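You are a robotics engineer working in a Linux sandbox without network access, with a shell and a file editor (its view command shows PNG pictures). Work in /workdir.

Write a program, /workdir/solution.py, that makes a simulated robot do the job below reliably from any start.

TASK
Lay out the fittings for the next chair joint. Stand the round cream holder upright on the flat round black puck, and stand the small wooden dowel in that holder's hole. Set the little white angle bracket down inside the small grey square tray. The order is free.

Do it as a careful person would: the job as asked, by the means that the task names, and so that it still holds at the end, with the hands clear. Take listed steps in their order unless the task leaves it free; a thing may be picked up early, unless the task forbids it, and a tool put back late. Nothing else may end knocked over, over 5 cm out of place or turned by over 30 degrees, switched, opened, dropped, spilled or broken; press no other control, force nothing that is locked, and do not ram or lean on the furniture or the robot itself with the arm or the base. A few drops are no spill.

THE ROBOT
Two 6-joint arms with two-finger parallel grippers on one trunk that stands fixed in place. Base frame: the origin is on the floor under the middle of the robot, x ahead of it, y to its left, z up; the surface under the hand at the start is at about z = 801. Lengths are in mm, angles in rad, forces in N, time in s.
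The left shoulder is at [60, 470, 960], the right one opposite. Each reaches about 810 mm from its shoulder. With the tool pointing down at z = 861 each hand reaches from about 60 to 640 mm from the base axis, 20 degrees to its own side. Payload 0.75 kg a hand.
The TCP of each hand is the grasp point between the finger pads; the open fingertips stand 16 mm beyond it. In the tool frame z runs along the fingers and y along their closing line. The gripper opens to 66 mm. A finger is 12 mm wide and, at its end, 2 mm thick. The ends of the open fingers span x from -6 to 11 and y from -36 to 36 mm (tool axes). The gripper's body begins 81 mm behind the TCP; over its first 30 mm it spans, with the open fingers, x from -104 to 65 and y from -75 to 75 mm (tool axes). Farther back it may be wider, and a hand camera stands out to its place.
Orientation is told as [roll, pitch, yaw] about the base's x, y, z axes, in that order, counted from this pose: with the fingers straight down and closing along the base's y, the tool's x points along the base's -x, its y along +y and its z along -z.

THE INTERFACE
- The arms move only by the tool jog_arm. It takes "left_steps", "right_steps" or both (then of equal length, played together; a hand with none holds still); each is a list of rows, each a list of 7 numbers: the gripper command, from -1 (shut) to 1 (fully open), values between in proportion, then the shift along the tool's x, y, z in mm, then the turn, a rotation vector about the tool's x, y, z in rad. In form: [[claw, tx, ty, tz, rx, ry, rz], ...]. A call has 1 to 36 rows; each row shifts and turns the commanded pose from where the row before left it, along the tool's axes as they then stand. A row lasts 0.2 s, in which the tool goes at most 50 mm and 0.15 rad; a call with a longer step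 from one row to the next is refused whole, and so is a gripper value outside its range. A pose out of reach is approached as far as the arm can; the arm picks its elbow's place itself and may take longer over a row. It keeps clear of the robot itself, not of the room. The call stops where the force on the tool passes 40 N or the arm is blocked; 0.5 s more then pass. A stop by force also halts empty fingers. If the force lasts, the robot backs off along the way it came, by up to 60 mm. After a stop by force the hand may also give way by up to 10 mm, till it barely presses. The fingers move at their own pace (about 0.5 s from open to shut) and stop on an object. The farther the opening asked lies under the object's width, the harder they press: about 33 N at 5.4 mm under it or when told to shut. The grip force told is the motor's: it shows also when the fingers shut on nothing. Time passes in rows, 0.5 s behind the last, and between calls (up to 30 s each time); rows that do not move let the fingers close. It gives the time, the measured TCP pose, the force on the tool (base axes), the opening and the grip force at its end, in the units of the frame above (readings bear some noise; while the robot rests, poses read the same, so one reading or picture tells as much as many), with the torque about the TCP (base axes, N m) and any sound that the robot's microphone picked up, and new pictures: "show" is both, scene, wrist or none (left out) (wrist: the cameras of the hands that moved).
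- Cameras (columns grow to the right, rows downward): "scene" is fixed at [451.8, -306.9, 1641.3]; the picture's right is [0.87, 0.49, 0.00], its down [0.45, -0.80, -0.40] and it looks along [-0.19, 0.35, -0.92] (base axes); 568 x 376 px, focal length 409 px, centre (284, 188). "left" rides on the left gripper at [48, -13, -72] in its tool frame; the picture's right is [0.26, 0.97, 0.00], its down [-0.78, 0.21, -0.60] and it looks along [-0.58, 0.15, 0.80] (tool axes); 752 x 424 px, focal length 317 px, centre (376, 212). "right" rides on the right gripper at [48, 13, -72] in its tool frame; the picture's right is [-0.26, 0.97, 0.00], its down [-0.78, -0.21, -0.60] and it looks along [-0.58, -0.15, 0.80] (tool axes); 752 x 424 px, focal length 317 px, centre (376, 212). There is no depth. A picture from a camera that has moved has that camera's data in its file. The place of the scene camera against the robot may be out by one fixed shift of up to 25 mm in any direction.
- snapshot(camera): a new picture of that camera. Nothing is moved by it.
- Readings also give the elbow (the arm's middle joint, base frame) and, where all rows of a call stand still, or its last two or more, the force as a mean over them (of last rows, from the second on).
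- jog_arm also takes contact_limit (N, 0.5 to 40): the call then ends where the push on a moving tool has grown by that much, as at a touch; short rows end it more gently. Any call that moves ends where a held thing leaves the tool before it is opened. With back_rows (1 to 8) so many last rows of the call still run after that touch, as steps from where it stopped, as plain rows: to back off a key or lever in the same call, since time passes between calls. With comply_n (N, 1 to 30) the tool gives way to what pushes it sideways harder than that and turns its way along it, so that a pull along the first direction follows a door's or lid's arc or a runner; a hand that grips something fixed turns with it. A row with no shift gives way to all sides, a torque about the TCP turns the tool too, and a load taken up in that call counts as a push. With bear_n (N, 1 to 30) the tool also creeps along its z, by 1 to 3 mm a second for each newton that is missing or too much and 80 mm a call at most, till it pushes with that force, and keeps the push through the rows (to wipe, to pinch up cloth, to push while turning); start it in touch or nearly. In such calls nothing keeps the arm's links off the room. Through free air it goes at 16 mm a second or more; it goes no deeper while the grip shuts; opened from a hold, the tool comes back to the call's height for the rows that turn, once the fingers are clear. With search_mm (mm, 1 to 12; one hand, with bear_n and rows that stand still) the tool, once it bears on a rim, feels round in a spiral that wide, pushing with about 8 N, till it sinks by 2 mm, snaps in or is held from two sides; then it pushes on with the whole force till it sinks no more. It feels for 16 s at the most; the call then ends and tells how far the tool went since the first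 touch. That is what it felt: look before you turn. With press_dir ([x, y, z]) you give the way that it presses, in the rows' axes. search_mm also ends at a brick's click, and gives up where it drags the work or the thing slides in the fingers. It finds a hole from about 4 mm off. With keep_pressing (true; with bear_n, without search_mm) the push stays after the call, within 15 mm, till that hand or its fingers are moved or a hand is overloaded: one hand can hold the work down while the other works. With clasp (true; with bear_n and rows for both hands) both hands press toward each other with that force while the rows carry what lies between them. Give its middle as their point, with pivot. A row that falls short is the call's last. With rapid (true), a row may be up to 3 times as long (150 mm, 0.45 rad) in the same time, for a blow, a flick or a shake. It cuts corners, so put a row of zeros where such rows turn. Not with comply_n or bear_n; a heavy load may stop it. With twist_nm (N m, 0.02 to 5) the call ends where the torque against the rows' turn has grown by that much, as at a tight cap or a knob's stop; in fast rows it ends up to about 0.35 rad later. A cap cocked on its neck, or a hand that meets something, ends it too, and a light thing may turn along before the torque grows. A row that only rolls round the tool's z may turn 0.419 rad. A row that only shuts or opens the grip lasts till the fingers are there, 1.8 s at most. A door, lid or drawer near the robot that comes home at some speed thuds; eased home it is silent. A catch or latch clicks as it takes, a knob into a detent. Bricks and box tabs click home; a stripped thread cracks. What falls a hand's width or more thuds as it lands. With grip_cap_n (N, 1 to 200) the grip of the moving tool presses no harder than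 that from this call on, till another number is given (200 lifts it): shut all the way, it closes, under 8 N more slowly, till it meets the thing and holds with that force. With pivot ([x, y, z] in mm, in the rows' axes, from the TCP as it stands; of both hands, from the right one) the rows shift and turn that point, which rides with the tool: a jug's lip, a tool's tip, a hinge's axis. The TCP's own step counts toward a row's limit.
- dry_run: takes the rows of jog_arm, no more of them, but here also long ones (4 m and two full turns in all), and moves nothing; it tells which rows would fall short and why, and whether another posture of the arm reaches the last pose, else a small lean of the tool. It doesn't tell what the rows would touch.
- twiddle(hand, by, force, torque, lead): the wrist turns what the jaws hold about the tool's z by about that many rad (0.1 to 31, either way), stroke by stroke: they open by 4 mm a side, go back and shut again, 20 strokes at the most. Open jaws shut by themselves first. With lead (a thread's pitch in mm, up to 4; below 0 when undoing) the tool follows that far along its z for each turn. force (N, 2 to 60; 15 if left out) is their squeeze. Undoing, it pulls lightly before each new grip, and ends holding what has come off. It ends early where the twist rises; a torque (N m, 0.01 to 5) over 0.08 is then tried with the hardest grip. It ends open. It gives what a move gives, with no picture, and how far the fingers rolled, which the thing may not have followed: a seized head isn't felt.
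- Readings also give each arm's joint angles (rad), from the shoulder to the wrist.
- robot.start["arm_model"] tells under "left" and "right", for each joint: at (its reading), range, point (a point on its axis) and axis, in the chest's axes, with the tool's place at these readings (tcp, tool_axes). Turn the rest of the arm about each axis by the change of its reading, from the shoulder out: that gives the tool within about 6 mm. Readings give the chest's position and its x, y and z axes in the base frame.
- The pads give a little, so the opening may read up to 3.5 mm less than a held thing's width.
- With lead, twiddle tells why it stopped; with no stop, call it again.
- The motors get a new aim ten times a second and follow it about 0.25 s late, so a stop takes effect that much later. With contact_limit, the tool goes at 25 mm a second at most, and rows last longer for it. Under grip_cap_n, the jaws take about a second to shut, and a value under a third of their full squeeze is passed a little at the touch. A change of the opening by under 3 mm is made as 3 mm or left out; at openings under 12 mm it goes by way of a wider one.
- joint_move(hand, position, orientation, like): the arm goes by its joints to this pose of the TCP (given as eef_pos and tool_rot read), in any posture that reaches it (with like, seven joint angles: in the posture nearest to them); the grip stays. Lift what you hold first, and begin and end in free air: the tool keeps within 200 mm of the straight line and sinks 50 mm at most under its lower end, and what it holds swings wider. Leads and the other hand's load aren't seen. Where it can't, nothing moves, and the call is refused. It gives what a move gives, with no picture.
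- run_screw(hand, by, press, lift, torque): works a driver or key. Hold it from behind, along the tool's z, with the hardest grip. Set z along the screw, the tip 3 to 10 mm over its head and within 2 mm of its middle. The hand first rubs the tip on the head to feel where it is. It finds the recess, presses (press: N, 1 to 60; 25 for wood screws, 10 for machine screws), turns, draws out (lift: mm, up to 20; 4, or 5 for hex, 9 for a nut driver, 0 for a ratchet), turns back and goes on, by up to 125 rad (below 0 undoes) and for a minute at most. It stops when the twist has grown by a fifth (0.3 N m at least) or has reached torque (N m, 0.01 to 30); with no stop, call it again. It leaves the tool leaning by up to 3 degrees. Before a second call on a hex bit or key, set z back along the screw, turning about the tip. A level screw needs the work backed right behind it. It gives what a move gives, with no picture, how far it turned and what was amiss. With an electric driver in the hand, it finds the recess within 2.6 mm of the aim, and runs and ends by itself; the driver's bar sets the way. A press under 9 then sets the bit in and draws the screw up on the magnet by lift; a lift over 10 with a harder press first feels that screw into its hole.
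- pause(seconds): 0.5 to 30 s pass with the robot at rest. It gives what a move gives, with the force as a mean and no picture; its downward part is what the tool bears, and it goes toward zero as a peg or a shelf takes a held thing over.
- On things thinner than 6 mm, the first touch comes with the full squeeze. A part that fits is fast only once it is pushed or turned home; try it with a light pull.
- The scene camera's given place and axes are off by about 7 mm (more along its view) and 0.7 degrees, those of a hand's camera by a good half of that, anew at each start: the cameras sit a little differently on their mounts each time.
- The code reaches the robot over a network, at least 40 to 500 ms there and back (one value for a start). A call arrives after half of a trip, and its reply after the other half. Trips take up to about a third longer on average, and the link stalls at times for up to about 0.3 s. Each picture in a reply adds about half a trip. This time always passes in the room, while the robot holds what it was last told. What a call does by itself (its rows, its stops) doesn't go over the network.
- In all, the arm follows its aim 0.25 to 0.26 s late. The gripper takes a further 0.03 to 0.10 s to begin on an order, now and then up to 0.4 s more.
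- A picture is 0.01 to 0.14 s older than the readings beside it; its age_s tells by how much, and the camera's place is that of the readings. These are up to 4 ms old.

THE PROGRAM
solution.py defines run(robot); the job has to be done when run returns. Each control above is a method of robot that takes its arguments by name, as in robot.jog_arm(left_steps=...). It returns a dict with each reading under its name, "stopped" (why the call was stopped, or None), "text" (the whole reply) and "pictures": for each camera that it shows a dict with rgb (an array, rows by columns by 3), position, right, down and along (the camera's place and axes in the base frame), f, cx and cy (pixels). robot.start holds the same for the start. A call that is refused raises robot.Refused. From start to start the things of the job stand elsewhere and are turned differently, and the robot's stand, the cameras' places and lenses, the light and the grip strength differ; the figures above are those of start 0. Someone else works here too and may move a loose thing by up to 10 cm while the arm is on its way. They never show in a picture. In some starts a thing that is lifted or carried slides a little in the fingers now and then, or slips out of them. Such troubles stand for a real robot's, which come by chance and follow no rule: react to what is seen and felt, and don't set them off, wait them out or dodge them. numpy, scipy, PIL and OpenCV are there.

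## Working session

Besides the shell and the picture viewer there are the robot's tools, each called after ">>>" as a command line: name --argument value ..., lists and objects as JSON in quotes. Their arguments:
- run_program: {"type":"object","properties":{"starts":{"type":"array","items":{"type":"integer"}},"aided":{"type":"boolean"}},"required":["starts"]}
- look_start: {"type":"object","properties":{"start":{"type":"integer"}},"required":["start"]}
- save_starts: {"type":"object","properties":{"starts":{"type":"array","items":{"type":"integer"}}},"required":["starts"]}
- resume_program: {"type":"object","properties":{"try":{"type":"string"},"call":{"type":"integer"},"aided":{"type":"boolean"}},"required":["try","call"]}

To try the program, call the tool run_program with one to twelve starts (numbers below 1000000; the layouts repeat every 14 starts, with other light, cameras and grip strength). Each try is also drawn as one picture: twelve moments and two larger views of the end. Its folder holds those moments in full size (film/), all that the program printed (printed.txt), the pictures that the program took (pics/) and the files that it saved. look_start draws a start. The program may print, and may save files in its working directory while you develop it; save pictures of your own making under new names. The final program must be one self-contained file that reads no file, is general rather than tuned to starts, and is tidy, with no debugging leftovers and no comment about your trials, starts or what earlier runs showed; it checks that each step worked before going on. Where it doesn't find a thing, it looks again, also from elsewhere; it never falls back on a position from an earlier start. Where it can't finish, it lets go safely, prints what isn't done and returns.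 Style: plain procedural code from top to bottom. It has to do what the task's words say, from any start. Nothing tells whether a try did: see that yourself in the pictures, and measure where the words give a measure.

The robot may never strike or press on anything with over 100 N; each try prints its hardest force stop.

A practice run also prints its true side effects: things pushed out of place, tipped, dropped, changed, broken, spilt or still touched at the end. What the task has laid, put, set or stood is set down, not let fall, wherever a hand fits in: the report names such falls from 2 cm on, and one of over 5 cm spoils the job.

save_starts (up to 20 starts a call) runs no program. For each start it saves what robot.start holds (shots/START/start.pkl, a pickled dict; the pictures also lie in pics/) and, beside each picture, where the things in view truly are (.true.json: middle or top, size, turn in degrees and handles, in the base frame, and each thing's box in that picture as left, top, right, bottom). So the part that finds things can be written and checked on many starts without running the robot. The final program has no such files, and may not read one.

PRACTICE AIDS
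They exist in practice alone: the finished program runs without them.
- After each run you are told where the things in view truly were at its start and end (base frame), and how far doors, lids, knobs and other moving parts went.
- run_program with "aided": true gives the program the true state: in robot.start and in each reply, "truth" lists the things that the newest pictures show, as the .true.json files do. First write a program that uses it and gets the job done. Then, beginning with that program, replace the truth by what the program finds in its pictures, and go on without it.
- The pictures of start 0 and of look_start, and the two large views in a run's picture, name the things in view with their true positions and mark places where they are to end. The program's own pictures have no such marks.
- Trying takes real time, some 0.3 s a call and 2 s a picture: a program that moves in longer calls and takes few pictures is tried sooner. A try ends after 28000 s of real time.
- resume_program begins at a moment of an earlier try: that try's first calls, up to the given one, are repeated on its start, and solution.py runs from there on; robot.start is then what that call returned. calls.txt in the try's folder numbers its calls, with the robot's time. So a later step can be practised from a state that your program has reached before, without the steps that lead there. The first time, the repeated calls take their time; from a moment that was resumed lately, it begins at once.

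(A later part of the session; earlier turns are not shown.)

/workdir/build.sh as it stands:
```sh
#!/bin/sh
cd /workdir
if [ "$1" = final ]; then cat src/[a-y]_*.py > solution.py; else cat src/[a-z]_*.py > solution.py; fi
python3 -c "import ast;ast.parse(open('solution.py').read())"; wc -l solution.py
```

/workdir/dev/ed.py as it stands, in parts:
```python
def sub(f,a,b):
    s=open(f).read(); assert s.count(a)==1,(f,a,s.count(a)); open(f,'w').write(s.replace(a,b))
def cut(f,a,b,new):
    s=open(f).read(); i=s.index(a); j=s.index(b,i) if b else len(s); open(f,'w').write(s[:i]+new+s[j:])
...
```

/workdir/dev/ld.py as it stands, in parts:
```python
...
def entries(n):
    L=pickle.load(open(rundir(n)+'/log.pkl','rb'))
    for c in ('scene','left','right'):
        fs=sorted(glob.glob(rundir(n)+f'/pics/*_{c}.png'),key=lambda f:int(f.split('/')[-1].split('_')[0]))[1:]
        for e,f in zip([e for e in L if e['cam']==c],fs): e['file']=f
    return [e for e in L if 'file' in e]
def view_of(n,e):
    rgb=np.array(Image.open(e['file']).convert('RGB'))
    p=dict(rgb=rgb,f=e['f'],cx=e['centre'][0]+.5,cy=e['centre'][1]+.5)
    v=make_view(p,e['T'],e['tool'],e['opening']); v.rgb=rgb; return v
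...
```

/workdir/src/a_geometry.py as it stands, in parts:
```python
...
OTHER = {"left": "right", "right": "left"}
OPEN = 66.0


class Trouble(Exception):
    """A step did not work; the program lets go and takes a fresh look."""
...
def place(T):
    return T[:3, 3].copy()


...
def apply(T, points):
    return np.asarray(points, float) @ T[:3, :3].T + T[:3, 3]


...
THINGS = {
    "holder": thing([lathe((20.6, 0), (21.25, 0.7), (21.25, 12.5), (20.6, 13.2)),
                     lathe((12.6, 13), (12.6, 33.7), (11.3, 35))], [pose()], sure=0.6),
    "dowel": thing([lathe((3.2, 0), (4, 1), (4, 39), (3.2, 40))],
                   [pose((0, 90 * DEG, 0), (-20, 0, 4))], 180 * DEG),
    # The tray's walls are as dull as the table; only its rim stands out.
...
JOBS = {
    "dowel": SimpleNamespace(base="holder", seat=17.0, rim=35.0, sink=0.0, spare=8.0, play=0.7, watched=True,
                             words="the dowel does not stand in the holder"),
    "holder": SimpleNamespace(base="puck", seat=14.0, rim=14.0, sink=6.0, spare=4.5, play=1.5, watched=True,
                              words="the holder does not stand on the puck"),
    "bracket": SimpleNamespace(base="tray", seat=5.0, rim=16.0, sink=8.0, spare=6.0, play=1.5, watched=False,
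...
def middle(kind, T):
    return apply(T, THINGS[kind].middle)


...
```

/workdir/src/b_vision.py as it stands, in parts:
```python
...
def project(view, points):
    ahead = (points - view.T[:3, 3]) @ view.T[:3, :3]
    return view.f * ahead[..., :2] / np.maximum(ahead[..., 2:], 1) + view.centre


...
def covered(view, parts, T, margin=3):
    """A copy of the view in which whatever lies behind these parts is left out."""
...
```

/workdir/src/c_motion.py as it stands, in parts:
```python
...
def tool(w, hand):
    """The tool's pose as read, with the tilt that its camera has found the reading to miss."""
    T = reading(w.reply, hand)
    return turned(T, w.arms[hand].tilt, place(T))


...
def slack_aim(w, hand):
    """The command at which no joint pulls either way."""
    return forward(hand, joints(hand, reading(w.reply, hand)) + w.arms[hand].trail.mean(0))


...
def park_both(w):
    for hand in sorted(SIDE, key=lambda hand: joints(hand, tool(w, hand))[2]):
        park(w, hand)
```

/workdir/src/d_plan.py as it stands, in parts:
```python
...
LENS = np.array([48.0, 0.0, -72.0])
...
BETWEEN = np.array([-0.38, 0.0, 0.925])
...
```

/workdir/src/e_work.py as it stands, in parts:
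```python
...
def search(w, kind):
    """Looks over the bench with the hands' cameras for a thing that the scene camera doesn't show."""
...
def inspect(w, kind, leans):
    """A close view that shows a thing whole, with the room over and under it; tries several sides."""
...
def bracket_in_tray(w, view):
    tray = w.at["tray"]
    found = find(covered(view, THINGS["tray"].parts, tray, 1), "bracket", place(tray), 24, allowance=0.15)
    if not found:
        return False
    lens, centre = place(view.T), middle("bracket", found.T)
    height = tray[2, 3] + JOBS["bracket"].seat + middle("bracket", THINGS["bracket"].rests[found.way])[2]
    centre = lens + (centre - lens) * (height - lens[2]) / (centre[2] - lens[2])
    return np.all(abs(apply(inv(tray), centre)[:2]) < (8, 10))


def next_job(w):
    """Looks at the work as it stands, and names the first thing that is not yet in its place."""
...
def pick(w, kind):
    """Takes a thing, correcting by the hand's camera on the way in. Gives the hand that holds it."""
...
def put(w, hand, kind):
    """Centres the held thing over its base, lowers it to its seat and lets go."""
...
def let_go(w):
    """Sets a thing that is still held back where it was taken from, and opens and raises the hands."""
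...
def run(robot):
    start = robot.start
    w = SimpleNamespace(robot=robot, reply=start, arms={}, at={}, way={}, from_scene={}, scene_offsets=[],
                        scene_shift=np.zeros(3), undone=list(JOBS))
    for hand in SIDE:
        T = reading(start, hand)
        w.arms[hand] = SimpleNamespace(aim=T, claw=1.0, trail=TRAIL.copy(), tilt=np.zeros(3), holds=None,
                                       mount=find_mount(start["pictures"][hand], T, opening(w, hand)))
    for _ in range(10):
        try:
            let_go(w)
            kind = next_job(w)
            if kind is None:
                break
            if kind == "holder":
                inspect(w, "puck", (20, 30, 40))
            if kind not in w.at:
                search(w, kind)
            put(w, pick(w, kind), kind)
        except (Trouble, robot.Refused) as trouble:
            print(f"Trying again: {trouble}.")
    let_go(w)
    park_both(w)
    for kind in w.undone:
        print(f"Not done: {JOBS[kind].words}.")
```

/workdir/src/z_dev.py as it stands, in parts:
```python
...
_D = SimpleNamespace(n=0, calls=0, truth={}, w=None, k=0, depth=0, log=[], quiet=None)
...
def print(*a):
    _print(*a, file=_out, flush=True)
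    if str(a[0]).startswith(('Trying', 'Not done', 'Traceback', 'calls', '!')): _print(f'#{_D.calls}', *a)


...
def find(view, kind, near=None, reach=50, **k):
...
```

```bash
cd /workdir; cat src/z_dev.py; cat dev/ld.py; cat dev/ed.py; cat dev/show.sh
```

```text
# ================================================================ DEV
import pickle as _pk, time as _tm, traceback as _tb, sys as _sys
np.set_printoptions(linewidth=200, suppress=True, precision=1)
_N = {'dowel holder 1': 'holder', 'locating puck': 'puck', 'wooden dowel': 'dowel', 'seat bracket': 'bracket', 'bracket tray': 'tray'}
_D = SimpleNamespace(n=0, calls=0, truth={}, w=None, k=0, depth=0, log=[], quiet=None)


_print, _out = print, open('dev.txt', 'w')
def print(*a):
    _print(*a, file=_out, flush=True)
    if str(a[0]).startswith(('Trying', 'Not done', 'Traceback', 'calls', '!')): _print(f'#{_D.calls}', *a)


def _caller(skip=('send', 'follow', 'move', '_w', '<lambda>', 'ease', 'call')):
    f = _sys._getframe(2); out = []
    while f:
        n = f.f_code.co_name
        if not n.startswith('_') and n not in ('<module>', '<genexpr>', 'send', 'follow', 'look', 'hand_views', 'run') and n not in out: out.append(n)
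        if n == 'run': break
        f = f.f_back
    return '<'.join(out[:3])


class _Robot:
    def __init__(s, r): s.r = r; s.start = r.start; s.Refused = r.Refused
    def __getattr__(s, name):
        def _call(**kw):
            r = getattr(s.r, name)(**kw); _D.calls += 1
            for t in r.get('truth') or []:
                if t['name'] in _N: _D.truth[_N[t['name']]] = t
            _D.truth_now = {_N[t['name']]: t for t in r.get('truth') or [] if t['name'] in _N}
            if name == 'jog_arm' and 'show' not in kw:
                h = 'left' if 'left_steps' in kw else 'right'
                T = tool(SimpleNamespace(reply=r, arms=_D.w.arms), h); a = _D.w.arms[h]
                if any(k in r['text'].lower() for k in ('heard', 'sound', 'thud', 'left the', 'slip')): print('!', r['text'][-200:].replace('\n', ' '))
                if _D.quiet is not None and not r['stopped']:
                    _D.quiet.append(place(T)); return r
                print(f"   #{_D.calls} t={r['clock']:.0f} {h[0]} {len(kw[h + '_steps']):2d} p", place(T), 'F', np.array(r[h + '_contact_force']),
                      'w', r[h + '_grip_width'], r['stopped'] or '', _caller(), *( [r['text'][-300:]] if r['stopped'] or 'reach' in r['text'] or 'heard' in r['text'] or 'sound' in r['text'].lower() else []))
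            return r
        return _call


_make_view = make_view
def make_view(picture, T, tool=None, opening=0):
    v = _make_view(picture, T, tool, opening); v.rgb = picture['rgb']; v.id = _D.calls; v.tool = tool; v.opening = opening
    return v


def _keep(w, v, camera):
    v.cam = camera
    _D.log.append(dict(call=_D.calls, cam=camera, T=v.T, tool=v.tool, opening=v.opening, f=v.f, centre=v.centre, truth=_D.truth_now, at=dict(w.at), way=dict(w.way), who=_caller(),
                       reply={k: x for k, x in w.reply.items() if k not in ('pictures', 'text')}, arms={h: dict(vars(a)) for h, a in w.arms.items()}))


_look, _hand_views = look, hand_views
def look(w, camera):
    v = _look(w, camera)
    if camera == 'scene': _keep(w, v, camera)
    return v


def hand_views(w, *hands):
    vs = _hand_views(w, *hands)
    for v, h in zip(vs, hands): _keep(w, v, h)
    return vs


_lower = lower
def lower(w, hand, goal, *a):
    _D.quiet = []
    try:
        return _lower(w, hand, goal, *a)
    finally:
        q, _D.quiet = _D.quiet, None
        print(f"   #{_D.calls} lower", place(goal), ' '.join(f"{norm((p - place(goal))[:2]):.1f}/{p[2] - goal[2, 3]:.1f}" for p in q), 'F', w.reply[hand + '_contact_force'], _caller())


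def _draw(view, items, text):
    sc = 2
    g = 110 / max(np.percentile(view.rgb, 70), 20)
    im = cv2.resize(np.clip(view.rgb * min(g, 1.6), 0, 255).astype(np.uint8), None, fx=sc, fy=sc, interpolation=cv2.INTER_CUBIC)
    e = cv2.Canny((cv2.resize(view.free, None, fx=sc, fy=sc, interpolation=cv2.INTER_NEAREST) < .5).astype(np.uint8) * 255, 50, 100) > 0
    im[e] = (0, 120, 255)
    cs = []
    for v, parts, T, col in items:
        P, N = outline(v, parts, T, 140)
        if len(P) == 0: continue
        U = (project(v, P) + .5) * sc; cs.append(U)
        for u in U.astype(int):
            if 0 <= u[0] < im.shape[1] and 0 <= u[1] < im.shape[0]: im[u[1]:u[1] + 1, u[0]:u[0] + 2] = col
    if cs:
        U = np.vstack(cs); c = ((U.min(0) + U.max(0)) / 2).astype(int).clip(250, [im.shape[1] - 250, im.shape[0] - 250])
        im = im[c[1] - 250:c[1] + 250, c[0] - 250:c[0] + 250].copy()
    else:
        im = cv2.resize(im, (500, 282))
    cv2.putText(im, text, (3, 14), 0, .5, (0, 255, 0), 1)
    _D.k += 1
    cv2.imwrite(f'o_{view.id:03d}_{_D.k:03d}.png', im[..., ::-1])


def _err(kind, T):
    t = _D.truth.get(kind)
    return f"true {np.array(t['centre'])} err {middle(kind, T) - t['centre']}" if t and 'centre' in t else ''


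_find = find
def find(view, kind, near=None, reach=50, **k):
    _D.depth += 1; t = _tm.process_time()
    f = _find(view, kind, near, reach, **k)
    _D.depth -= 1
    print(f"  find #{view.id} {getattr(view, 'cam', '')} {kind} {_tm.process_time() - t:.1f}s", *([f"{f.score:.2f} way {f.way}", middle(kind, f.T), 'tilt', f.tilt / DEG, _err(kind, f.T)] if f else ['NONE']), _caller())
    if view.close: _draw(view, [(view, THINGS[kind].parts, f.T, (255, 0, 0))] if f else [], f"{view.id} find {kind} {f.score if f else 0:.2f}")
    return f


_fit = fit
def fit(sightings, unknowns):
    _fit(sightings, unknowns)
    if _D.depth == 0 and sightings[0].reach not in (17, 6):
        print(f"  fit", *[f"#{s.view.id} {s.kind} {s.score:.2f}" for s in sightings], '|', *[f"{u.change[:3]}{u.change[3:] / DEG}" for u in unknowns], _caller())
        bodies = {s.kind: s.body.T for s in sightings if s.kind in THINGS}
        for k, T in bodies.items(): print('      ', k, middle(k, T), _err(k, T))
        for i, _ in {(s.view.id, id(s.view.rgb)): 0 for s in sightings if s.reach not in (17, 6)}:
            ss = [s for s in sightings if id(s.view.rgb) == _]
            _draw(ss[0].view, [(s.view, s.parts, s.body.T, c) for s, c in zip(ss, ((255, 0, 0), (0, 255, 0)))], f"{i} fit " + ' '.join(f"{s.kind} {s.score:.2f}" for s in ss))


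def _trace(name):
    f = globals()[name]
    def _w(*a, **k):
        if a and isinstance(a[0], SimpleNamespace) and hasattr(a[0], 'arms'): _D.w = a[0]
        if name not in ('let_go',): print(f"> {name}", *[x for x in a if isinstance(x, str)])
        r = f(*a, **k)
        if isinstance(r, (bool, np.bool_, str)) or name == 'next_job': print(f"< {name} = {r}")
        return r
    globals()[name] = _w
for _n in 'let_go next_job search inspect dowel_in_holder holder_on_puck bracket_in_tray pick put release come_beside post_watcher'.split(): _trace(_n)

_run = run
def run(robot):
    try:
        _run(_Robot(robot))
    except Exception:
        print(_tb.format_exc())
    finally:
        _pk.dump(_D.log, open('log.pkl', 'wb'))
        print('calls', _D.calls, 'cpu', round(_tm.process_time()))
import glob,pickle,json,time,sys
from PIL import Image, ImageDraw
for f in sorted(glob.glob('/workdir/src/[a-y]_*.py')): exec(compile(open(f).read(),f,'exec'))
np.set_printoptions(linewidth=200,suppress=True,precision=2)
NAMES={'dowel holder 1':'holder','locating puck':'puck','wooden dowel':'dowel','seat bracket':'bracket','bracket tray':'tray'}
def rd(r,h):
    T=pose(shift=r[h+'_eef_pos']); T[:3,:3]=Rotation.from_euler('xyz',r[h+'_tool_rot']).as_matrix()@np.diag([-1.,1,-1]); return T
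def overlay(rgb,view,items,sc=1,gain=1,mask=False):
    im=cv2.resize(np.clip(rgb*float(gain),0,255).astype(np.uint8),None,fx=sc,fy=sc,interpolation=cv2.INTER_CUBIC)
    if mask:
        m=cv2.resize(view.free,None,fx=sc,fy=sc,interpolation=cv2.INTER_NEAREST)<.5; im[m]=im[m]*[.8,.8,1]+[0,0,0]; e=cv2.Canny(m.astype(np.uint8)*255,50,100)>0; im[e]=(0,120,255)
    for parts,T,col in items:
        P,N=outline(view,parts,T,200)
        for u in (project(view,P)+.5)*sc:
            if 0<=u[0]<im.shape[1] and 0<=u[1]<im.shape[0]: im[int(u[1]),int(u[0])]=col
    return im
def sheet(ims,cols,out='/workdir/m.png'):
    h=max(i.shape[0] for i in ims);w=max(i.shape[1] for i in ims); W=np.zeros((h*(-(-len(ims)//cols)),w*cols,3),np.uint8)
    for k,i in enumerate(ims): W[k//cols*h:k//cols*h+i.shape[0],k%cols*w:k%cols*w+i.shape[1]]=i
    Image.fromarray(W).save(out)
def label(im,t): cv2.putText(im,t,(3,12),0,.42,(0,255,0),1); return im
def truth_of(s,cam='scene'): return {NAMES[t['name']]:t for t in json.load(open(f'/workdir/shots/{s}/pics/000_{cam}.true.json'))['things'] if t['name'] in NAMES}
def rundir(n): return glob.glob(f'/workdir/runs/{int(n):03d}_*')[0] if str(n).isdigit() else '/workdir/runs/'+n
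def entries(n):
    L=pickle.load(open(rundir(n)+'/log.pkl','rb'))
    for c in ('scene','left','right'):
        fs=sorted(glob.glob(rundir(n)+f'/pics/*_{c}.png'),key=lambda f:int(f.split('/')[-1].split('_')[0]))[1:]
        for e,f in zip([e for e in L if e['cam']==c],fs): e['file']=f
    return [e for e in L if 'file' in e]
def view_of(n,e):
    rgb=np.array(Image.open(e['file']).convert('RGB'))
    p=dict(rgb=rgb,f=e['f'],cx=e['centre'][0]+.5,cy=e['centre'][1]+.5)
    v=make_view(p,e['T'],e['tool'],e['opening']); v.rgb=rgb; return v
def entry(n,call,cam=None): return [e for e in entries(n) if e['call']==call and cam in(None,e['cam'])][0]
def crop(im,view,point,sc,size=400):
    u=((project(view,np.array(point,float))+.5)*sc).astype(int).clip(0,[im.shape[1],im.shape[0]]); h=size//2
    return np.pad(im,((h,h),(h,h),(0,0)))[u[1]:u[1]+size,u[0]:u[0]+size].copy()
def heat(m): return cv2.applyColorMap(np.clip(m*64+64,0,255).astype(np.uint8),cv2.COLORMAP_TURBO)[...,::-1]
def sub(f,a,b):
    s=open(f).read(); assert s.count(a)==1,(f,a,s.count(a)); open(f,'w').write(s.replace(a,b))
def cut(f,a,b,new):
    s=open(f).read(); i=s.index(a); j=s.index(b,i) if b else len(s); open(f,'w').write(s[:i]+new+s[j:])
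a,b,c,d,e,z=('/workdir/src/'+n for n in 'a_geometry.py b_vision.py c_motion.py d_plan.py e_work.py z_dev.py'.split())
#!/bin/sh
grep -v "^   #[0-9]* t=.*[0-9]  [a-z_<]*$" /workdir/runs/$1*/dev.txt | grep -v "^> \(dowel_in\|holder_on\|bracket_in\|release\|next_job\|come_b\|post_w\|inspect\)\|scene .*survey\|^< pick" | cut -c1-${2:-210}
```

```bash
cd /workdir; cat dev/t_tray.py; ls runs | tail -40; grep -n "bracket_in_tray" -B6 runs/017_start27/dev.txt | cut -c1-200 | grep -v "^.*   #" | head -60
```

```text
from ld import *
import ld
R={}
for run in sorted(r.split('/')[-1] for p in ('014','015','016') for r in glob.glob('/workdir/runs/'+p+'*')):
    for e in entries(run):
        if e['who'].startswith('come_beside') and e['cam']!='scene' and e['arms'][e['cam']]['holds']=='bracket' and 'tray' in e['truth']:
            v=view_of(run,e); h=e['cam']; w=SimpleNamespace(reply=e['reply'],arms={k:SimpleNamespace(**a) for k,a in e['arms'].items()})
            held=held_unknown(w,h); fit([sighting(v,'bracket',held,9,.4)],[held]); v=covered(v,THINGS['bracket'].parts,held.T)
            near=middle('tray',e['at']['tray']); tr=e['truth']
            spots=grid(np.arange(near[0]-50,near[0]+50,2),np.arange(near[1]-50,near[1]+50,2),TABLE+np.arange(-24,41,8))
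            C=candidates(v,'tray',spots)[:10]; line=f"{run}:{e['call']:<4d}"
            for tilt in (3.5,1.0,0.3):
                F=[refine(v,'tray',T,3,tilt=tilt) for s,T,_ in C if s>.4]
                if not F: continue
                for f in F: f.dy=(heading(f.T[:,0])/DEG-tr['tray']['yaw']+45)%180-45; f.s=f.score-.2*norm(f.tilt)
                f=max(F,key=lambda f:f.s); o=[g.s for g in F if abs(g.dy-f.dy)>45]
                L=turned(f.T,-f.tilt,place(e['tool'])); H=turned(held.T,-f.tilt,place(e['tool']))
                d=(apply(L,(0,0,8))-middle('bracket',H))-(np.array(tr['tray']['centre'])-tr['bracket']['centre'])
                line+=f" | {f.s:.2f} ({max(o,default=0):.2f}) dy {f.dy:4.0f} t {norm(f.tilt)/DEG:4.1f} d {d[0]:5.1f} {d[1]:5.1f} {d[2]:5.1f}"; R.setdefault(tilt,[]).append(d)
            print(line)
for k,v in R.items(): print(k,np.sqrt((np.array(v)**2).mean(0)))
011_start3
012_start0
013_start0
013_start1
014_start1
014_start2
014_start3
014_start4
014_start5
014_start6
015_start10
015_start11
015_start12
015_start13
015_start14
015_start15
015_start16
015_start17
015_start18
015_start7
015_start8
015_start9
016_start12
016_start13
016_start19
016_start20
016_start21
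016_start22
017_start12
017_start20
017_start21
017_start23
017_start24
017_start25
017_start26
017_start27
017_start28
017_start29
017_start30
017_start31
177-  find #168 right tray 0.5s 0.95 way 0 [359.  -16.3 817.9] tilt [ 0.3 -0.1  0. ] true [360. -23. 809.] err [-1.   6.7  8.9] spot<inspect<next_job
178:> bracket_in_tray
179:  find #168 right bracket 0.9s NONE bracket_in_tray<next_job
180:< bracket_in_tray = False
--
250-  find #228 right tray 0.6s 0.94 way 0 [359.4 -15.9 818. ] tilt [ 0.2 -0.1  0. ] true [360. -22. 809.] err [-0.6  6.1  9. ] spot<inspect<next_job
251:> bracket_in_tray
252:  find #228 right bracket 1.0s NONE bracket_in_tray<next_job
253:< bracket_in_tray = False
--
280-  find #241 right tray 0.6s 0.95 way 0 [359.3 -15.5 817.7] tilt [ 0.2 -0.  -0. ] true [360. -22. 809.] err [-0.7  6.5  8.7] spot<inspect<next_job
281:> bracket_in_tray
282:  find #241 right bracket 1.1s 0.65 way 0 [363.7 -13.4 807. ] tilt [ 2.7 -0.  -0. ] true [362. -23. 817.] err [  1.7   9.6 -10. ] bracket_in_tray<next_job
283:< bracket_in_tray = True
```

```bash
cd /workdir; cat > dev/t_in.py <<'E'
from ld import *
for run in sorted(r.split('/')[-1] for p in sys.argv[1:] for r in glob.glob('/workdir/runs/'+p+'*')):
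    for e in entries(run):
        if e['who'].startswith('inspect<next_job') and e['cam']!='scene' and 'tray' in e['truth'] and 'tray' in e['at']:
            v=view_of(run,e); h=e['cam']
            c=project(v,middle('tray',e['at']['tray']))
            if norm(c-project(v,apply(e['tool'],LENS+190*BETWEEN)))>25: continue
            f=find(v,'tray',middle('tray',e['at']['tray']))
            if not f: print(run,e['call'],'no tray'); continue
            tr=e['truth']; inside='bracket' in tr and norm(np.subtract(tr['bracket']['centre'],tr['tray']['centre'])[:2])<12
            g=find(covered(v,THINGS['tray'].parts,f.T,1),'bracket',place(f.T),24,allowance=0.6)
            s=''
            if g:
                lens, centre = place(v.T), middle("bracket", g.T)
                height = f.T[2, 3] + 5 + middle("bracket", THINGS["bracket"].rests[g.way])[2]
                centre = lens + (centre - lens) * (height - lens[2]) / (centre[2] - lens[2])
                s=f"{g.score:.2f} way {g.way} at {apply(inv(f.T),centre)[:2]}"
            print(run,e['call'],'IN ' if inside else 'out',s)
E
cd dev; python3 t_in.py 016 017 2>&1 | tail -50
```

```text
016_start12 419 out 0.48 way 0 at [-10.36 -13.8 ]
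016_start12 440 out 0.25 way 2 at [-5.43 -3.39]
016_start12 505 IN  0.79 way 0 at [-0.35  2.83]
016_start13 219 out 0.38 way 0 at [ 9.99 12.87]
016_start13 287 IN  0.70 way 0 at [1.   0.56]
016_start19 166 out 0.24 way 2 at [1.64 1.96]
016_start19 239 IN  0.91 way 0 at [0.64 1.29]
016_start20 182 out 0.40 way 0 at [ 14.   -15.01]
016_start20 251 IN  0.93 way 0 at [ 0.46 -0.22]
016_start21 215 out 0.33 way 2 at [2.92 1.15]
016_start21 287 out 0.30 way 2 at [5.7  2.54]
016_start21 355 IN  0.91 way 0 at [ 1.92 -0.92]
016_start22 155 out 0.36 way 0 at [ 12.17 -11.66]
016_start22 448 out 0.35 way 0 at [ 9.25 -1.2 ]
016_start22 511 IN  0.90 way 0 at [0.2 0. ]
017_start12 192 out 0.26 way 2 at [-2.73 -3.38]
017_start12 211 out 0.46 way 0 at [-12.03   6.02]
017_start12 274 IN  0.77 way 0 at [0.72 1.1 ]
017_start20 212 out 0.45 way 0 at [ 14.02 -14.88]
017_start20 275 IN  0.86 way 0 at [-1.06 -1.05]
017_start21 181 out 0.32 way 2 at [3.82 4.1 ]
017_start21 247 IN  0.93 way 0 at [ 0.88 -0.19]
017_start23 162 out 0.32 way 2 at [2.11 2.11]
017_start23 232 IN  0.87 way 0 at [ 0.6  -0.26]
017_start24 172 out 0.46 way 0 at [13.16 13.85]
017_start24 248 IN  0.96 way 0 at [-0.13 -1.56]
017_start25 173 out 0.51 way 0 at [-11.92  14.71]
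017_start25 233 IN  0.87 way 0 at [ 1.26 -0.17]
017_start26 188 out 0.28 way 2 at [-5.86 -5.39]
017_start26 256 IN  0.77 way 0 at [0.61 0.09]
017_start27 168 out 0.31 way 0 at [ 2.34 11.82]
017_start27 228 IN  0.64 way 0 at [-1.35  0.81]
017_start27 241 IN  0.65 way 0 at [-1.44  0.88]
017_start28 187 out 0.24 way 0 at [-3.44  1.19]
017_start28 259 IN  0.88 way 0 at [ 0.68 -1.62]
017_start29 209 out 0.32 way 0 at [-10.31   3.04]
017_start29 272 IN  0.89 way 0 at [ 2.86 -0.24]
017_start30 170 out 0.26 way 2 at [-5.26  1.84]
017_start30 229 IN  0.90 way 0 at [ 2.19 -0.17]
017_start31 176 out 0.37 way 0 at [ 3.25 13.53]
017_start31 235 IN  0.91 way 0 at [-0.76 -0.51]
```

```bash
cd /workdir/dev; python3 - <<'E'
from ed import *
sub(e,'24, allowance=0.15)','24, allowance=0.25)')
cut(e,'    for _ in range(10):\n        try:\n            let_go(w)',None,'''    for rounds_left in range(ROUNDS, -1, -1):
        try:
            let_go(w)
            kind = next_job(w)
            if kind is None or not rounds_left:
                break
            if kind == "holder":
                inspect(w, "puck", (20, 30, 40))
            if kind not in w.at:
                search(w, kind)
            put(w, pick(w, kind), kind)
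        except (Trouble, robot.Refused) as trouble:
            print(f"Starting afresh: {trouble}.")
    try:
        let_go(w)
        park_both(w)
    except (Trouble, robot.Refused) as trouble:
        print(f"The hands are not parked: {trouble}.")
    for kind in w.undone:
        print(f"Not done: {JOBS[kind].words}.")
''')
sub(a,'OPEN = 66.0\n','OPEN = 66.0\nROUNDS = 12\n')
sub(z,"('Trying', ","('Starting', 'The hands', ")
sub(z,'_run = run\n','''_FAULTS = True
_send = send
def send(w, hand, rows):
    arm = w.arms[hand]
    if _FAULTS and arm.holds and _D.quiet is None:
        if not hasattr(_D, 'drop'):
            g = np.random.default_rng(int(abs(w.robot.start['left_eef_pos'][0]) * 10) + 1)
            _D.drop = {'dowel': g.integers(12, 75), 'holder': g.integers(12, 65), 'bracket': g.integers(12, 60)}
        n = _D.drop[arm.holds]
        _D.drop[arm.holds] -= len(rows)
        if 0 <= n < len(rows):
            _send(w, hand, list(rows[:n + 1]))
            w.robot.jog_arm(**{hand + '_steps': [[2 * (arm.width + 14) / OPEN - 1] + [0.0] * 6] * 3})
            w.reply = w.robot.jog_arm(**{hand + '_steps': [[-1.0] + [0.0] * 6]})
            arm.aim = slack_aim(w, hand)
            print('! DROP', arm.holds, middle(arm.holds, tool(w, hand) @ arm.grip), 'base', place(w.at[JOBS[arm.holds].base]))
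            raise Trouble('injected slip')
    return _send(w, hand, rows)


_run = run
''')
E
cd ..; ./build.sh; grep -h "left the\|leaves\|Trying" runs/016*/dev.txt | cut -c1-260 | head -20
```

```text
1363 solution.py
Trying again: stopped in row 16 (right hand): the force on the tool passed its limit at 40 N (the readings are from after the stop) (hand on the other arm); the commanded pose is now the measured one.
Trying again: stopped in row 16 (right hand): the force on the tool passed its limit at 40 N (the readings are from after the stop) (hand on the other arm); the commanded pose is now the measured one.
Trying again: stopped in row 16 (right hand): the force on the tool passed its limit at 40 N (the readings are from after the stop) (hand on the other arm); the commanded pose is now the measured one.
Trying again: the bracket has moved.
! hest position: [0.0, -0.1, 960.0] chest axes: [[1.0, 0.0, 0.0], [0.0, 1.0, 0.0], [0.0, 0.0, 1.0]] stopped in row 9 (left hand): the held thing left the tool; the commanded pose is now the measured one
   #122 t=214 l 23 p [518.6  51.8 874.8] F [-7.   6.8 -0.9] w 0.0 stopped in row 9 (left hand): the held thing left the tool; the commanded pose is now the measured one travel<come_beside<put ight_elbow: [64.0, -548.2, 1256.0]
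stopped in row 9 (left hand): the held thing left the tool; the commanded pose is now the measured one
Trying again: stopped in row 9 (left hand): the held thing left the tool; the commanded pose is now the measured one.
Trying again: stopped in row 9 (right hand): the force on the tool passed its limit at 40 N (the readings are from after the stop) (hand on the other arm); the commanded pose is now the measured one.
Trying again: stopped in row 11 (left hand): the force on the tool passed its limit at 40 N (the readings are from after the stop) (hand on the other arm); the commanded pose is now the measured one.
Trying again: stopped in row 7 (left hand): the force on the tool passed its limit at 40 N (the readings are from after the stop) (hand on the other arm); the commanded pose is now the measured one.
Trying again: stopped in row 7 (left hand): the force on the tool passed its limit at 40 N (the readings are from after the stop) (hand on the other arm); the commanded pose is now the measured one.
Trying again: stopped in row 14 (right hand): the force on the tool passed its limit at 40 N (the readings are from after the stop) (hand on the other arm); the commanded pose is now the measured one.
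Trying again: stopped in row 8 (right hand): the force on the tool passed its limit at 40 N (the readings are from after the stop) (hand on the other arm); the commanded pose is now the measured one.
! est position: [0.2, -0.2, 960.2] chest axes: [[1.0, 0.0, 0.0], [0.0, 1.0, 0.0], [0.0, 0.0, 1.0]] stopped in row 17 (left hand): the held thing left the tool; the commanded pose is now the measured one
   #126 t=233 l 36 p [468.5 125.2 876.3] F [-6.4  7.3 -1.6] w 0.0 stopped in row 17 (left hand): the held thing left the tool; the commanded pose is now the measured one travel<come_beside<put ght_elbow: [63.9, -547.1, 1256.1]
stopped in row 17 (left hand): the held thing left the tool; the commanded pose is now the measured one
Trying again: stopped in row 17 (left hand): the held thing left the tool; the commanded pose is now the measured one.
Trying again: stopped in row 13 (left hand): the force on the tool passed its limit at 40 N (the readings are from after the stop) (hand on the other arm); the commanded pose is now the measured one.
Trying again: stopped in row 7 (left hand): the force on the tool passed its limit at 40 N (the readings are from after the stop); the commanded pose is now the measured one.
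```

>>> run_program --starts '[32,33,34,35,36,37]' --aided true

```text
start 32: the program ran to its end; ended at 1110 s after 601 calls; force stops 0; side effects: none; picture: runs/018_start32/film.png
truly, at the start (base frame, mm): dowel holder 1 middle [390.0, 73.0, 819.0], turned 82.0 degrees; locating puck middle [586.0, 1.0, 808.0], turned -32.0 degrees; wooden dowel middle [430.0, 150.0, 805.0], turned -90.0 degrees; hole of dowel holder 1 top [390.0, 73.0, 815.0], turned 82.0 degrees; seat bracket middle [504.0, -198.0, 812.0], turned -146.0 degrees; bracket nest top [439.0, -18.0, 806.0], turned -62.0 degrees; bracket tray middle [439.0, -18.0, 809.0], turned -62.0 degrees
truly, at the end (base frame, mm): dowel holder 1 middle [587.0, -1.0, 833.0], turned -31.0 degrees; locating puck middle [587.0, 1.0, 808.0], turned -32.0 degrees; wooden dowel middle [587.0, 0.0, 849.0], turned 91.0 degrees; hole of dowel holder 1 top [587.0, -1.0, 829.0], turned -31.0 degrees; seat bracket middle [441.0, -18.0, 816.0], turned -62.0 degrees; bracket nest top [439.0, -18.0, 806.0], turned -62.0 degrees
#37 ! DROP dowel [307.5  26.7 878.3] base [389.3  87.4 797.7]
#37 Starting afresh: injected slip.
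#169 ! DROP holder [598.7 153.2 847.2] base [596.6   8.8 795.2]
#169 Starting afresh: injected slip.
#420 Starting afresh: the bracket has moved.
#463 ! DROP bracket [ 467.1 -224.1  852.2] base [442.7 -17.6 797.1]
#463 Starting afresh: injected slip.
#505 Starting afresh: the bracket has shifted in the fingers.
#601 calls 601 cpu 104

start 33: the program ran to its end; ended at 601 s after 341 calls; force stops 0; side effects: none; picture: runs/018_start33/film.png
truly, at the start (base frame, mm): dowel holder 1 middle [364.0, 55.0, 819.0], turned 27.0 degrees; locating puck middle [613.0, 81.0, 808.0], turned -166.0 degrees; wooden dowel middle [380.0, 150.0, 805.0], turned -90.0 degrees; hole of dowel holder 1 top [364.0, 55.0, 815.0], turned 27.0 degrees; seat bracket middle [339.0, -168.0, 812.0], turned -24.0 degrees; bracket nest top [400.0, -55.0, 806.0], turned -23.0 degrees; bracket tray middle [400.0, -55.0, 809.0], turned -23.0 degrees; taped riser block middle [552.0, 562.0, 881.0], turned -90.0 degrees
truly, at the end (base frame, mm): dowel holder 1 middle [614.0, 79.0, 833.0], turned -29.0 degrees; locating puck middle [613.0, 81.0, 808.0], turned -166.0 degrees; wooden dowel middle [614.0, 79.0, 849.0], turned -46.0 degrees; hole of dowel holder 1 top [614.0, 79.0, 829.0], turned -29.0 degrees; seat bracket middle [403.0, -54.0, 817.0], turned -22.0 degrees; bracket nest top [400.0, -55.0, 806.0], turned -22.0 degrees
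#39 ! DROP dowel [383.5 148.8 887. ] base [364.   60.7 803.4]
#39 Starting afresh: injected slip.
#172 ! DROP holder [526.8 191.  843.6] base [622.   85.3 800.8]
#172 Starting afresh: injected slip.
#341 calls 341 cpu 46

start 34: the program ran to its end; ended at 595 s after 331 calls; force stops 0; side effects: none; picture: runs/018_start34/film.png
truly, at the start (base frame, mm): dowel holder 1 middle [415.0, -61.0, 819.0], turned 33.0 degrees; locating puck middle [514.0, -29.0, 808.0], turned 18.0 degrees; wooden dowel middle [380.0, 150.0, 805.0], turned -90.0 degrees; hole of dowel holder 1 top [415.0, -61.0, 815.0], turned 33.0 degrees; seat bracket middle [340.0, -90.0, 812.0], turned -76.0 degrees; bracket nest top [444.0, -199.0, 806.0], turned 156.0 degrees; bracket tray middle [444.0, -199.0, 809.0], turned 156.0 degrees
truly, at the end (base frame, mm): dowel holder 1 middle [518.0, -28.0, 833.0], turned 66.0 degrees; locating puck middle [514.0, -29.0, 808.0], turned 19.0 degrees; wooden dowel middle [518.0, -28.0, 849.0], turned -88.0 degrees; hole of dowel holder 1 top [518.0, -28.0, 829.0], turned 66.0 degrees; seat bracket middle [452.0, -196.0, 817.0], turned 55.0 degrees; bracket nest top [444.0, -199.0, 806.0], turned 156.0 degrees
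#47 ! DROP dowel [280.5  99.8 882.3] base [408.2 -47.6 808.5]
#47 Starting afresh: injected slip.
#192 ! DROP holder [482.3 -78.2 847.1] base [509.6 -17.2 800.1]
#192 Starting afresh: injected slip.
#313 ! DROP bracket [ 430.6 -211.7  847.8] base [ 444.3 -196.8  798.5]
#313 Starting afresh: injected slip.
#331 calls 331 cpu 49

start 35: the program ran to its end; ended at 616 s after 326 calls; force stops 0; side effects: none; picture: runs/018_start35/film.png
truly, at the start (base frame, mm): dowel holder 1 middle [445.0, 120.0, 819.0], turned 10.0 degrees; locating puck middle [519.0, 22.0, 808.0], turned 103.0 degrees; wooden dowel middle [380.0, 150.0, 805.0], turned -90.0 degrees; hole of dowel holder 1 top [445.0, 120.0, 815.0], turned 10.0 degrees; seat bracket middle [357.0, -186.0, 812.0], turned -108.0 degrees; bracket nest top [417.0, -141.0, 806.0], turned 126.0 degrees; bracket tray middle [417.0, -141.0, 809.0], turned 126.0 degrees; taped riser block middle [552.0, 562.0, 881.0], turned -90.0 degrees
truly, at the end (base frame, mm): dowel holder 1 middle [520.0, 22.0, 833.0], turned -76.0 degrees; locating puck middle [519.0, 22.0, 808.0], turned 103.0 degrees; wooden dowel middle [519.0, 22.0, 849.0], turned 26.0 degrees; hole of dowel holder 1 top [520.0, 22.0, 829.0], turned -76.0 degrees; seat bracket middle [417.0, -140.0, 817.0], turned -144.0 degrees; bracket nest top [417.0, -141.0, 806.0], turned 126.0 degrees; bracket tray middle [417.0, -141.0, 809.0], turned 126.0 degrees
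#41 ! DROP dowel [365.6  85.4 885.6] base [432.7 107.3 805.2]
#41 Starting afresh: injected slip.
#171 ! DROP holder [487.  121.6 856.7] base [524.4  14.9 800.5]
#171 Starting afresh: injected slip.
#326 calls 326 cpu 42

start 36: the program ran to its end; ended at 700 s after 362 calls; force stops 0; side effects: none; picture: runs/018_start36/film.png
truly, at the start (base frame, mm): dowel holder 1 middle [421.0, 15.0, 819.0], turned -4.0 degrees; locating puck middle [588.0, -57.0, 808.0], turned 24.0 degrees; wooden dowel middle [380.0, 150.0, 805.0], turned -90.0 degrees; hole of dowel holder 1 top [421.0, 15.0, 815.0], turned -4.0 degrees; seat bracket middle [347.0, -75.0, 812.0], turned -44.0 degrees; bracket nest top [439.0, -231.0, 806.0], turned 140.0 degrees; bracket tray middle [439.0, -231.0, 809.0], turned 140.0 degrees
truly, at the end (base frame, mm): dowel holder 1 middle [588.0, -57.0, 833.0], turned 37.0 degrees; locating puck middle [588.0, -57.0, 808.0], turned 24.0 degrees; wooden dowel middle [588.0, -56.0, 849.0], turned -29.0 degrees; hole of dowel holder 1 top [588.0, -57.0, 829.0], turned 37.0 degrees; seat bracket middle [440.0, -231.0, 817.0], turned -130.0 degrees; bracket nest top [440.0, -231.0, 806.0], turned 141.0 degrees; bracket tray middle [440.0, -231.0, 809.0], turned 141.0 degrees
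#38 ! DROP dowel [325.6 199.5 881.9] base [416.1  21.1 800.9]
#38 Starting afresh: injected slip.
#180 ! DROP holder [ 555.  -134.   850.2] base [600.3 -58.8 799.6]
#180 Starting afresh: injected slip.
#283 Starting afresh: the bracket has moved.
#362 calls 362 cpu 40

start 37: the program ran to its end; ended at 316 s after 125 calls; force stops 0; side effects: none; picture: runs/018_start37/film.png
truly, at the start (base frame, mm): dowel holder 1 middle [354.0, 109.0, 819.0], turned 70.0 degrees; locating puck middle [555.0, 0.0, 808.0], turned 73.0 degrees; wooden dowel middle [430.0, 100.0, 805.0], turned -90.0 degrees; hole of dowel holder 1 top [354.0, 109.0, 815.0], turned 70.0 degrees; seat bracket middle [361.0, -187.0, 812.0], turned -39.0 degrees; bracket nest top [492.0, -124.0, 806.0], turned 94.0 degrees; bracket tray middle [492.0, -124.0, 809.0], turned 94.0 degrees
truly, at the end (base frame, mm): dowel holder 1 middle [354.0, 109.0, 819.0], turned 70.0 degrees; locating puck middle [555.0, 0.0, 808.0], turned 73.0 degrees; wooden dowel middle [371.0, 90.0, 805.0], turned 133.0 degrees; hole of dowel holder 1 top [354.0, 109.0, 815.0], turned 70.0 degrees; seat bracket middle [361.0, -187.0, 812.0], turned -39.0 degrees; bracket nest top [492.0, -124.0, 806.0], turned 94.0 degrees
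#36 ! DROP dowel [375.3  78.8 886.7] base [345.6 105.7 803.9]
#36 Starting afresh: injected slip.
#45 Starting afresh: no grip brings the dowel to the holder.
#52 Starting afresh: no grip brings the dowel to the holder.
#59 Starting afresh: no grip brings the dowel to the holder.
#66 Starting afresh: no grip brings the dowel to the holder.
#73 Starting afresh: no grip brings the dowel to the holder.
#80 Starting afresh: no grip brings the dowel to the holder.
#87 Starting afresh: no grip brings the dowel to the holder.
#94 Starting afresh: no grip brings the dowel to the holder.
#101 Starting afresh: no grip brings the dowel to the holder.
#108 Starting afresh: no grip brings the dowel to the holder.
#115 Starting afresh: no grip brings the dowel to the holder.
#125 Not done: the dowel does not stand in the holder.
#125 Not done: the holder does not stand on the puck.
#125 Not done: the bracket is not in the tray.
#125 calls 125 cpu 33
```

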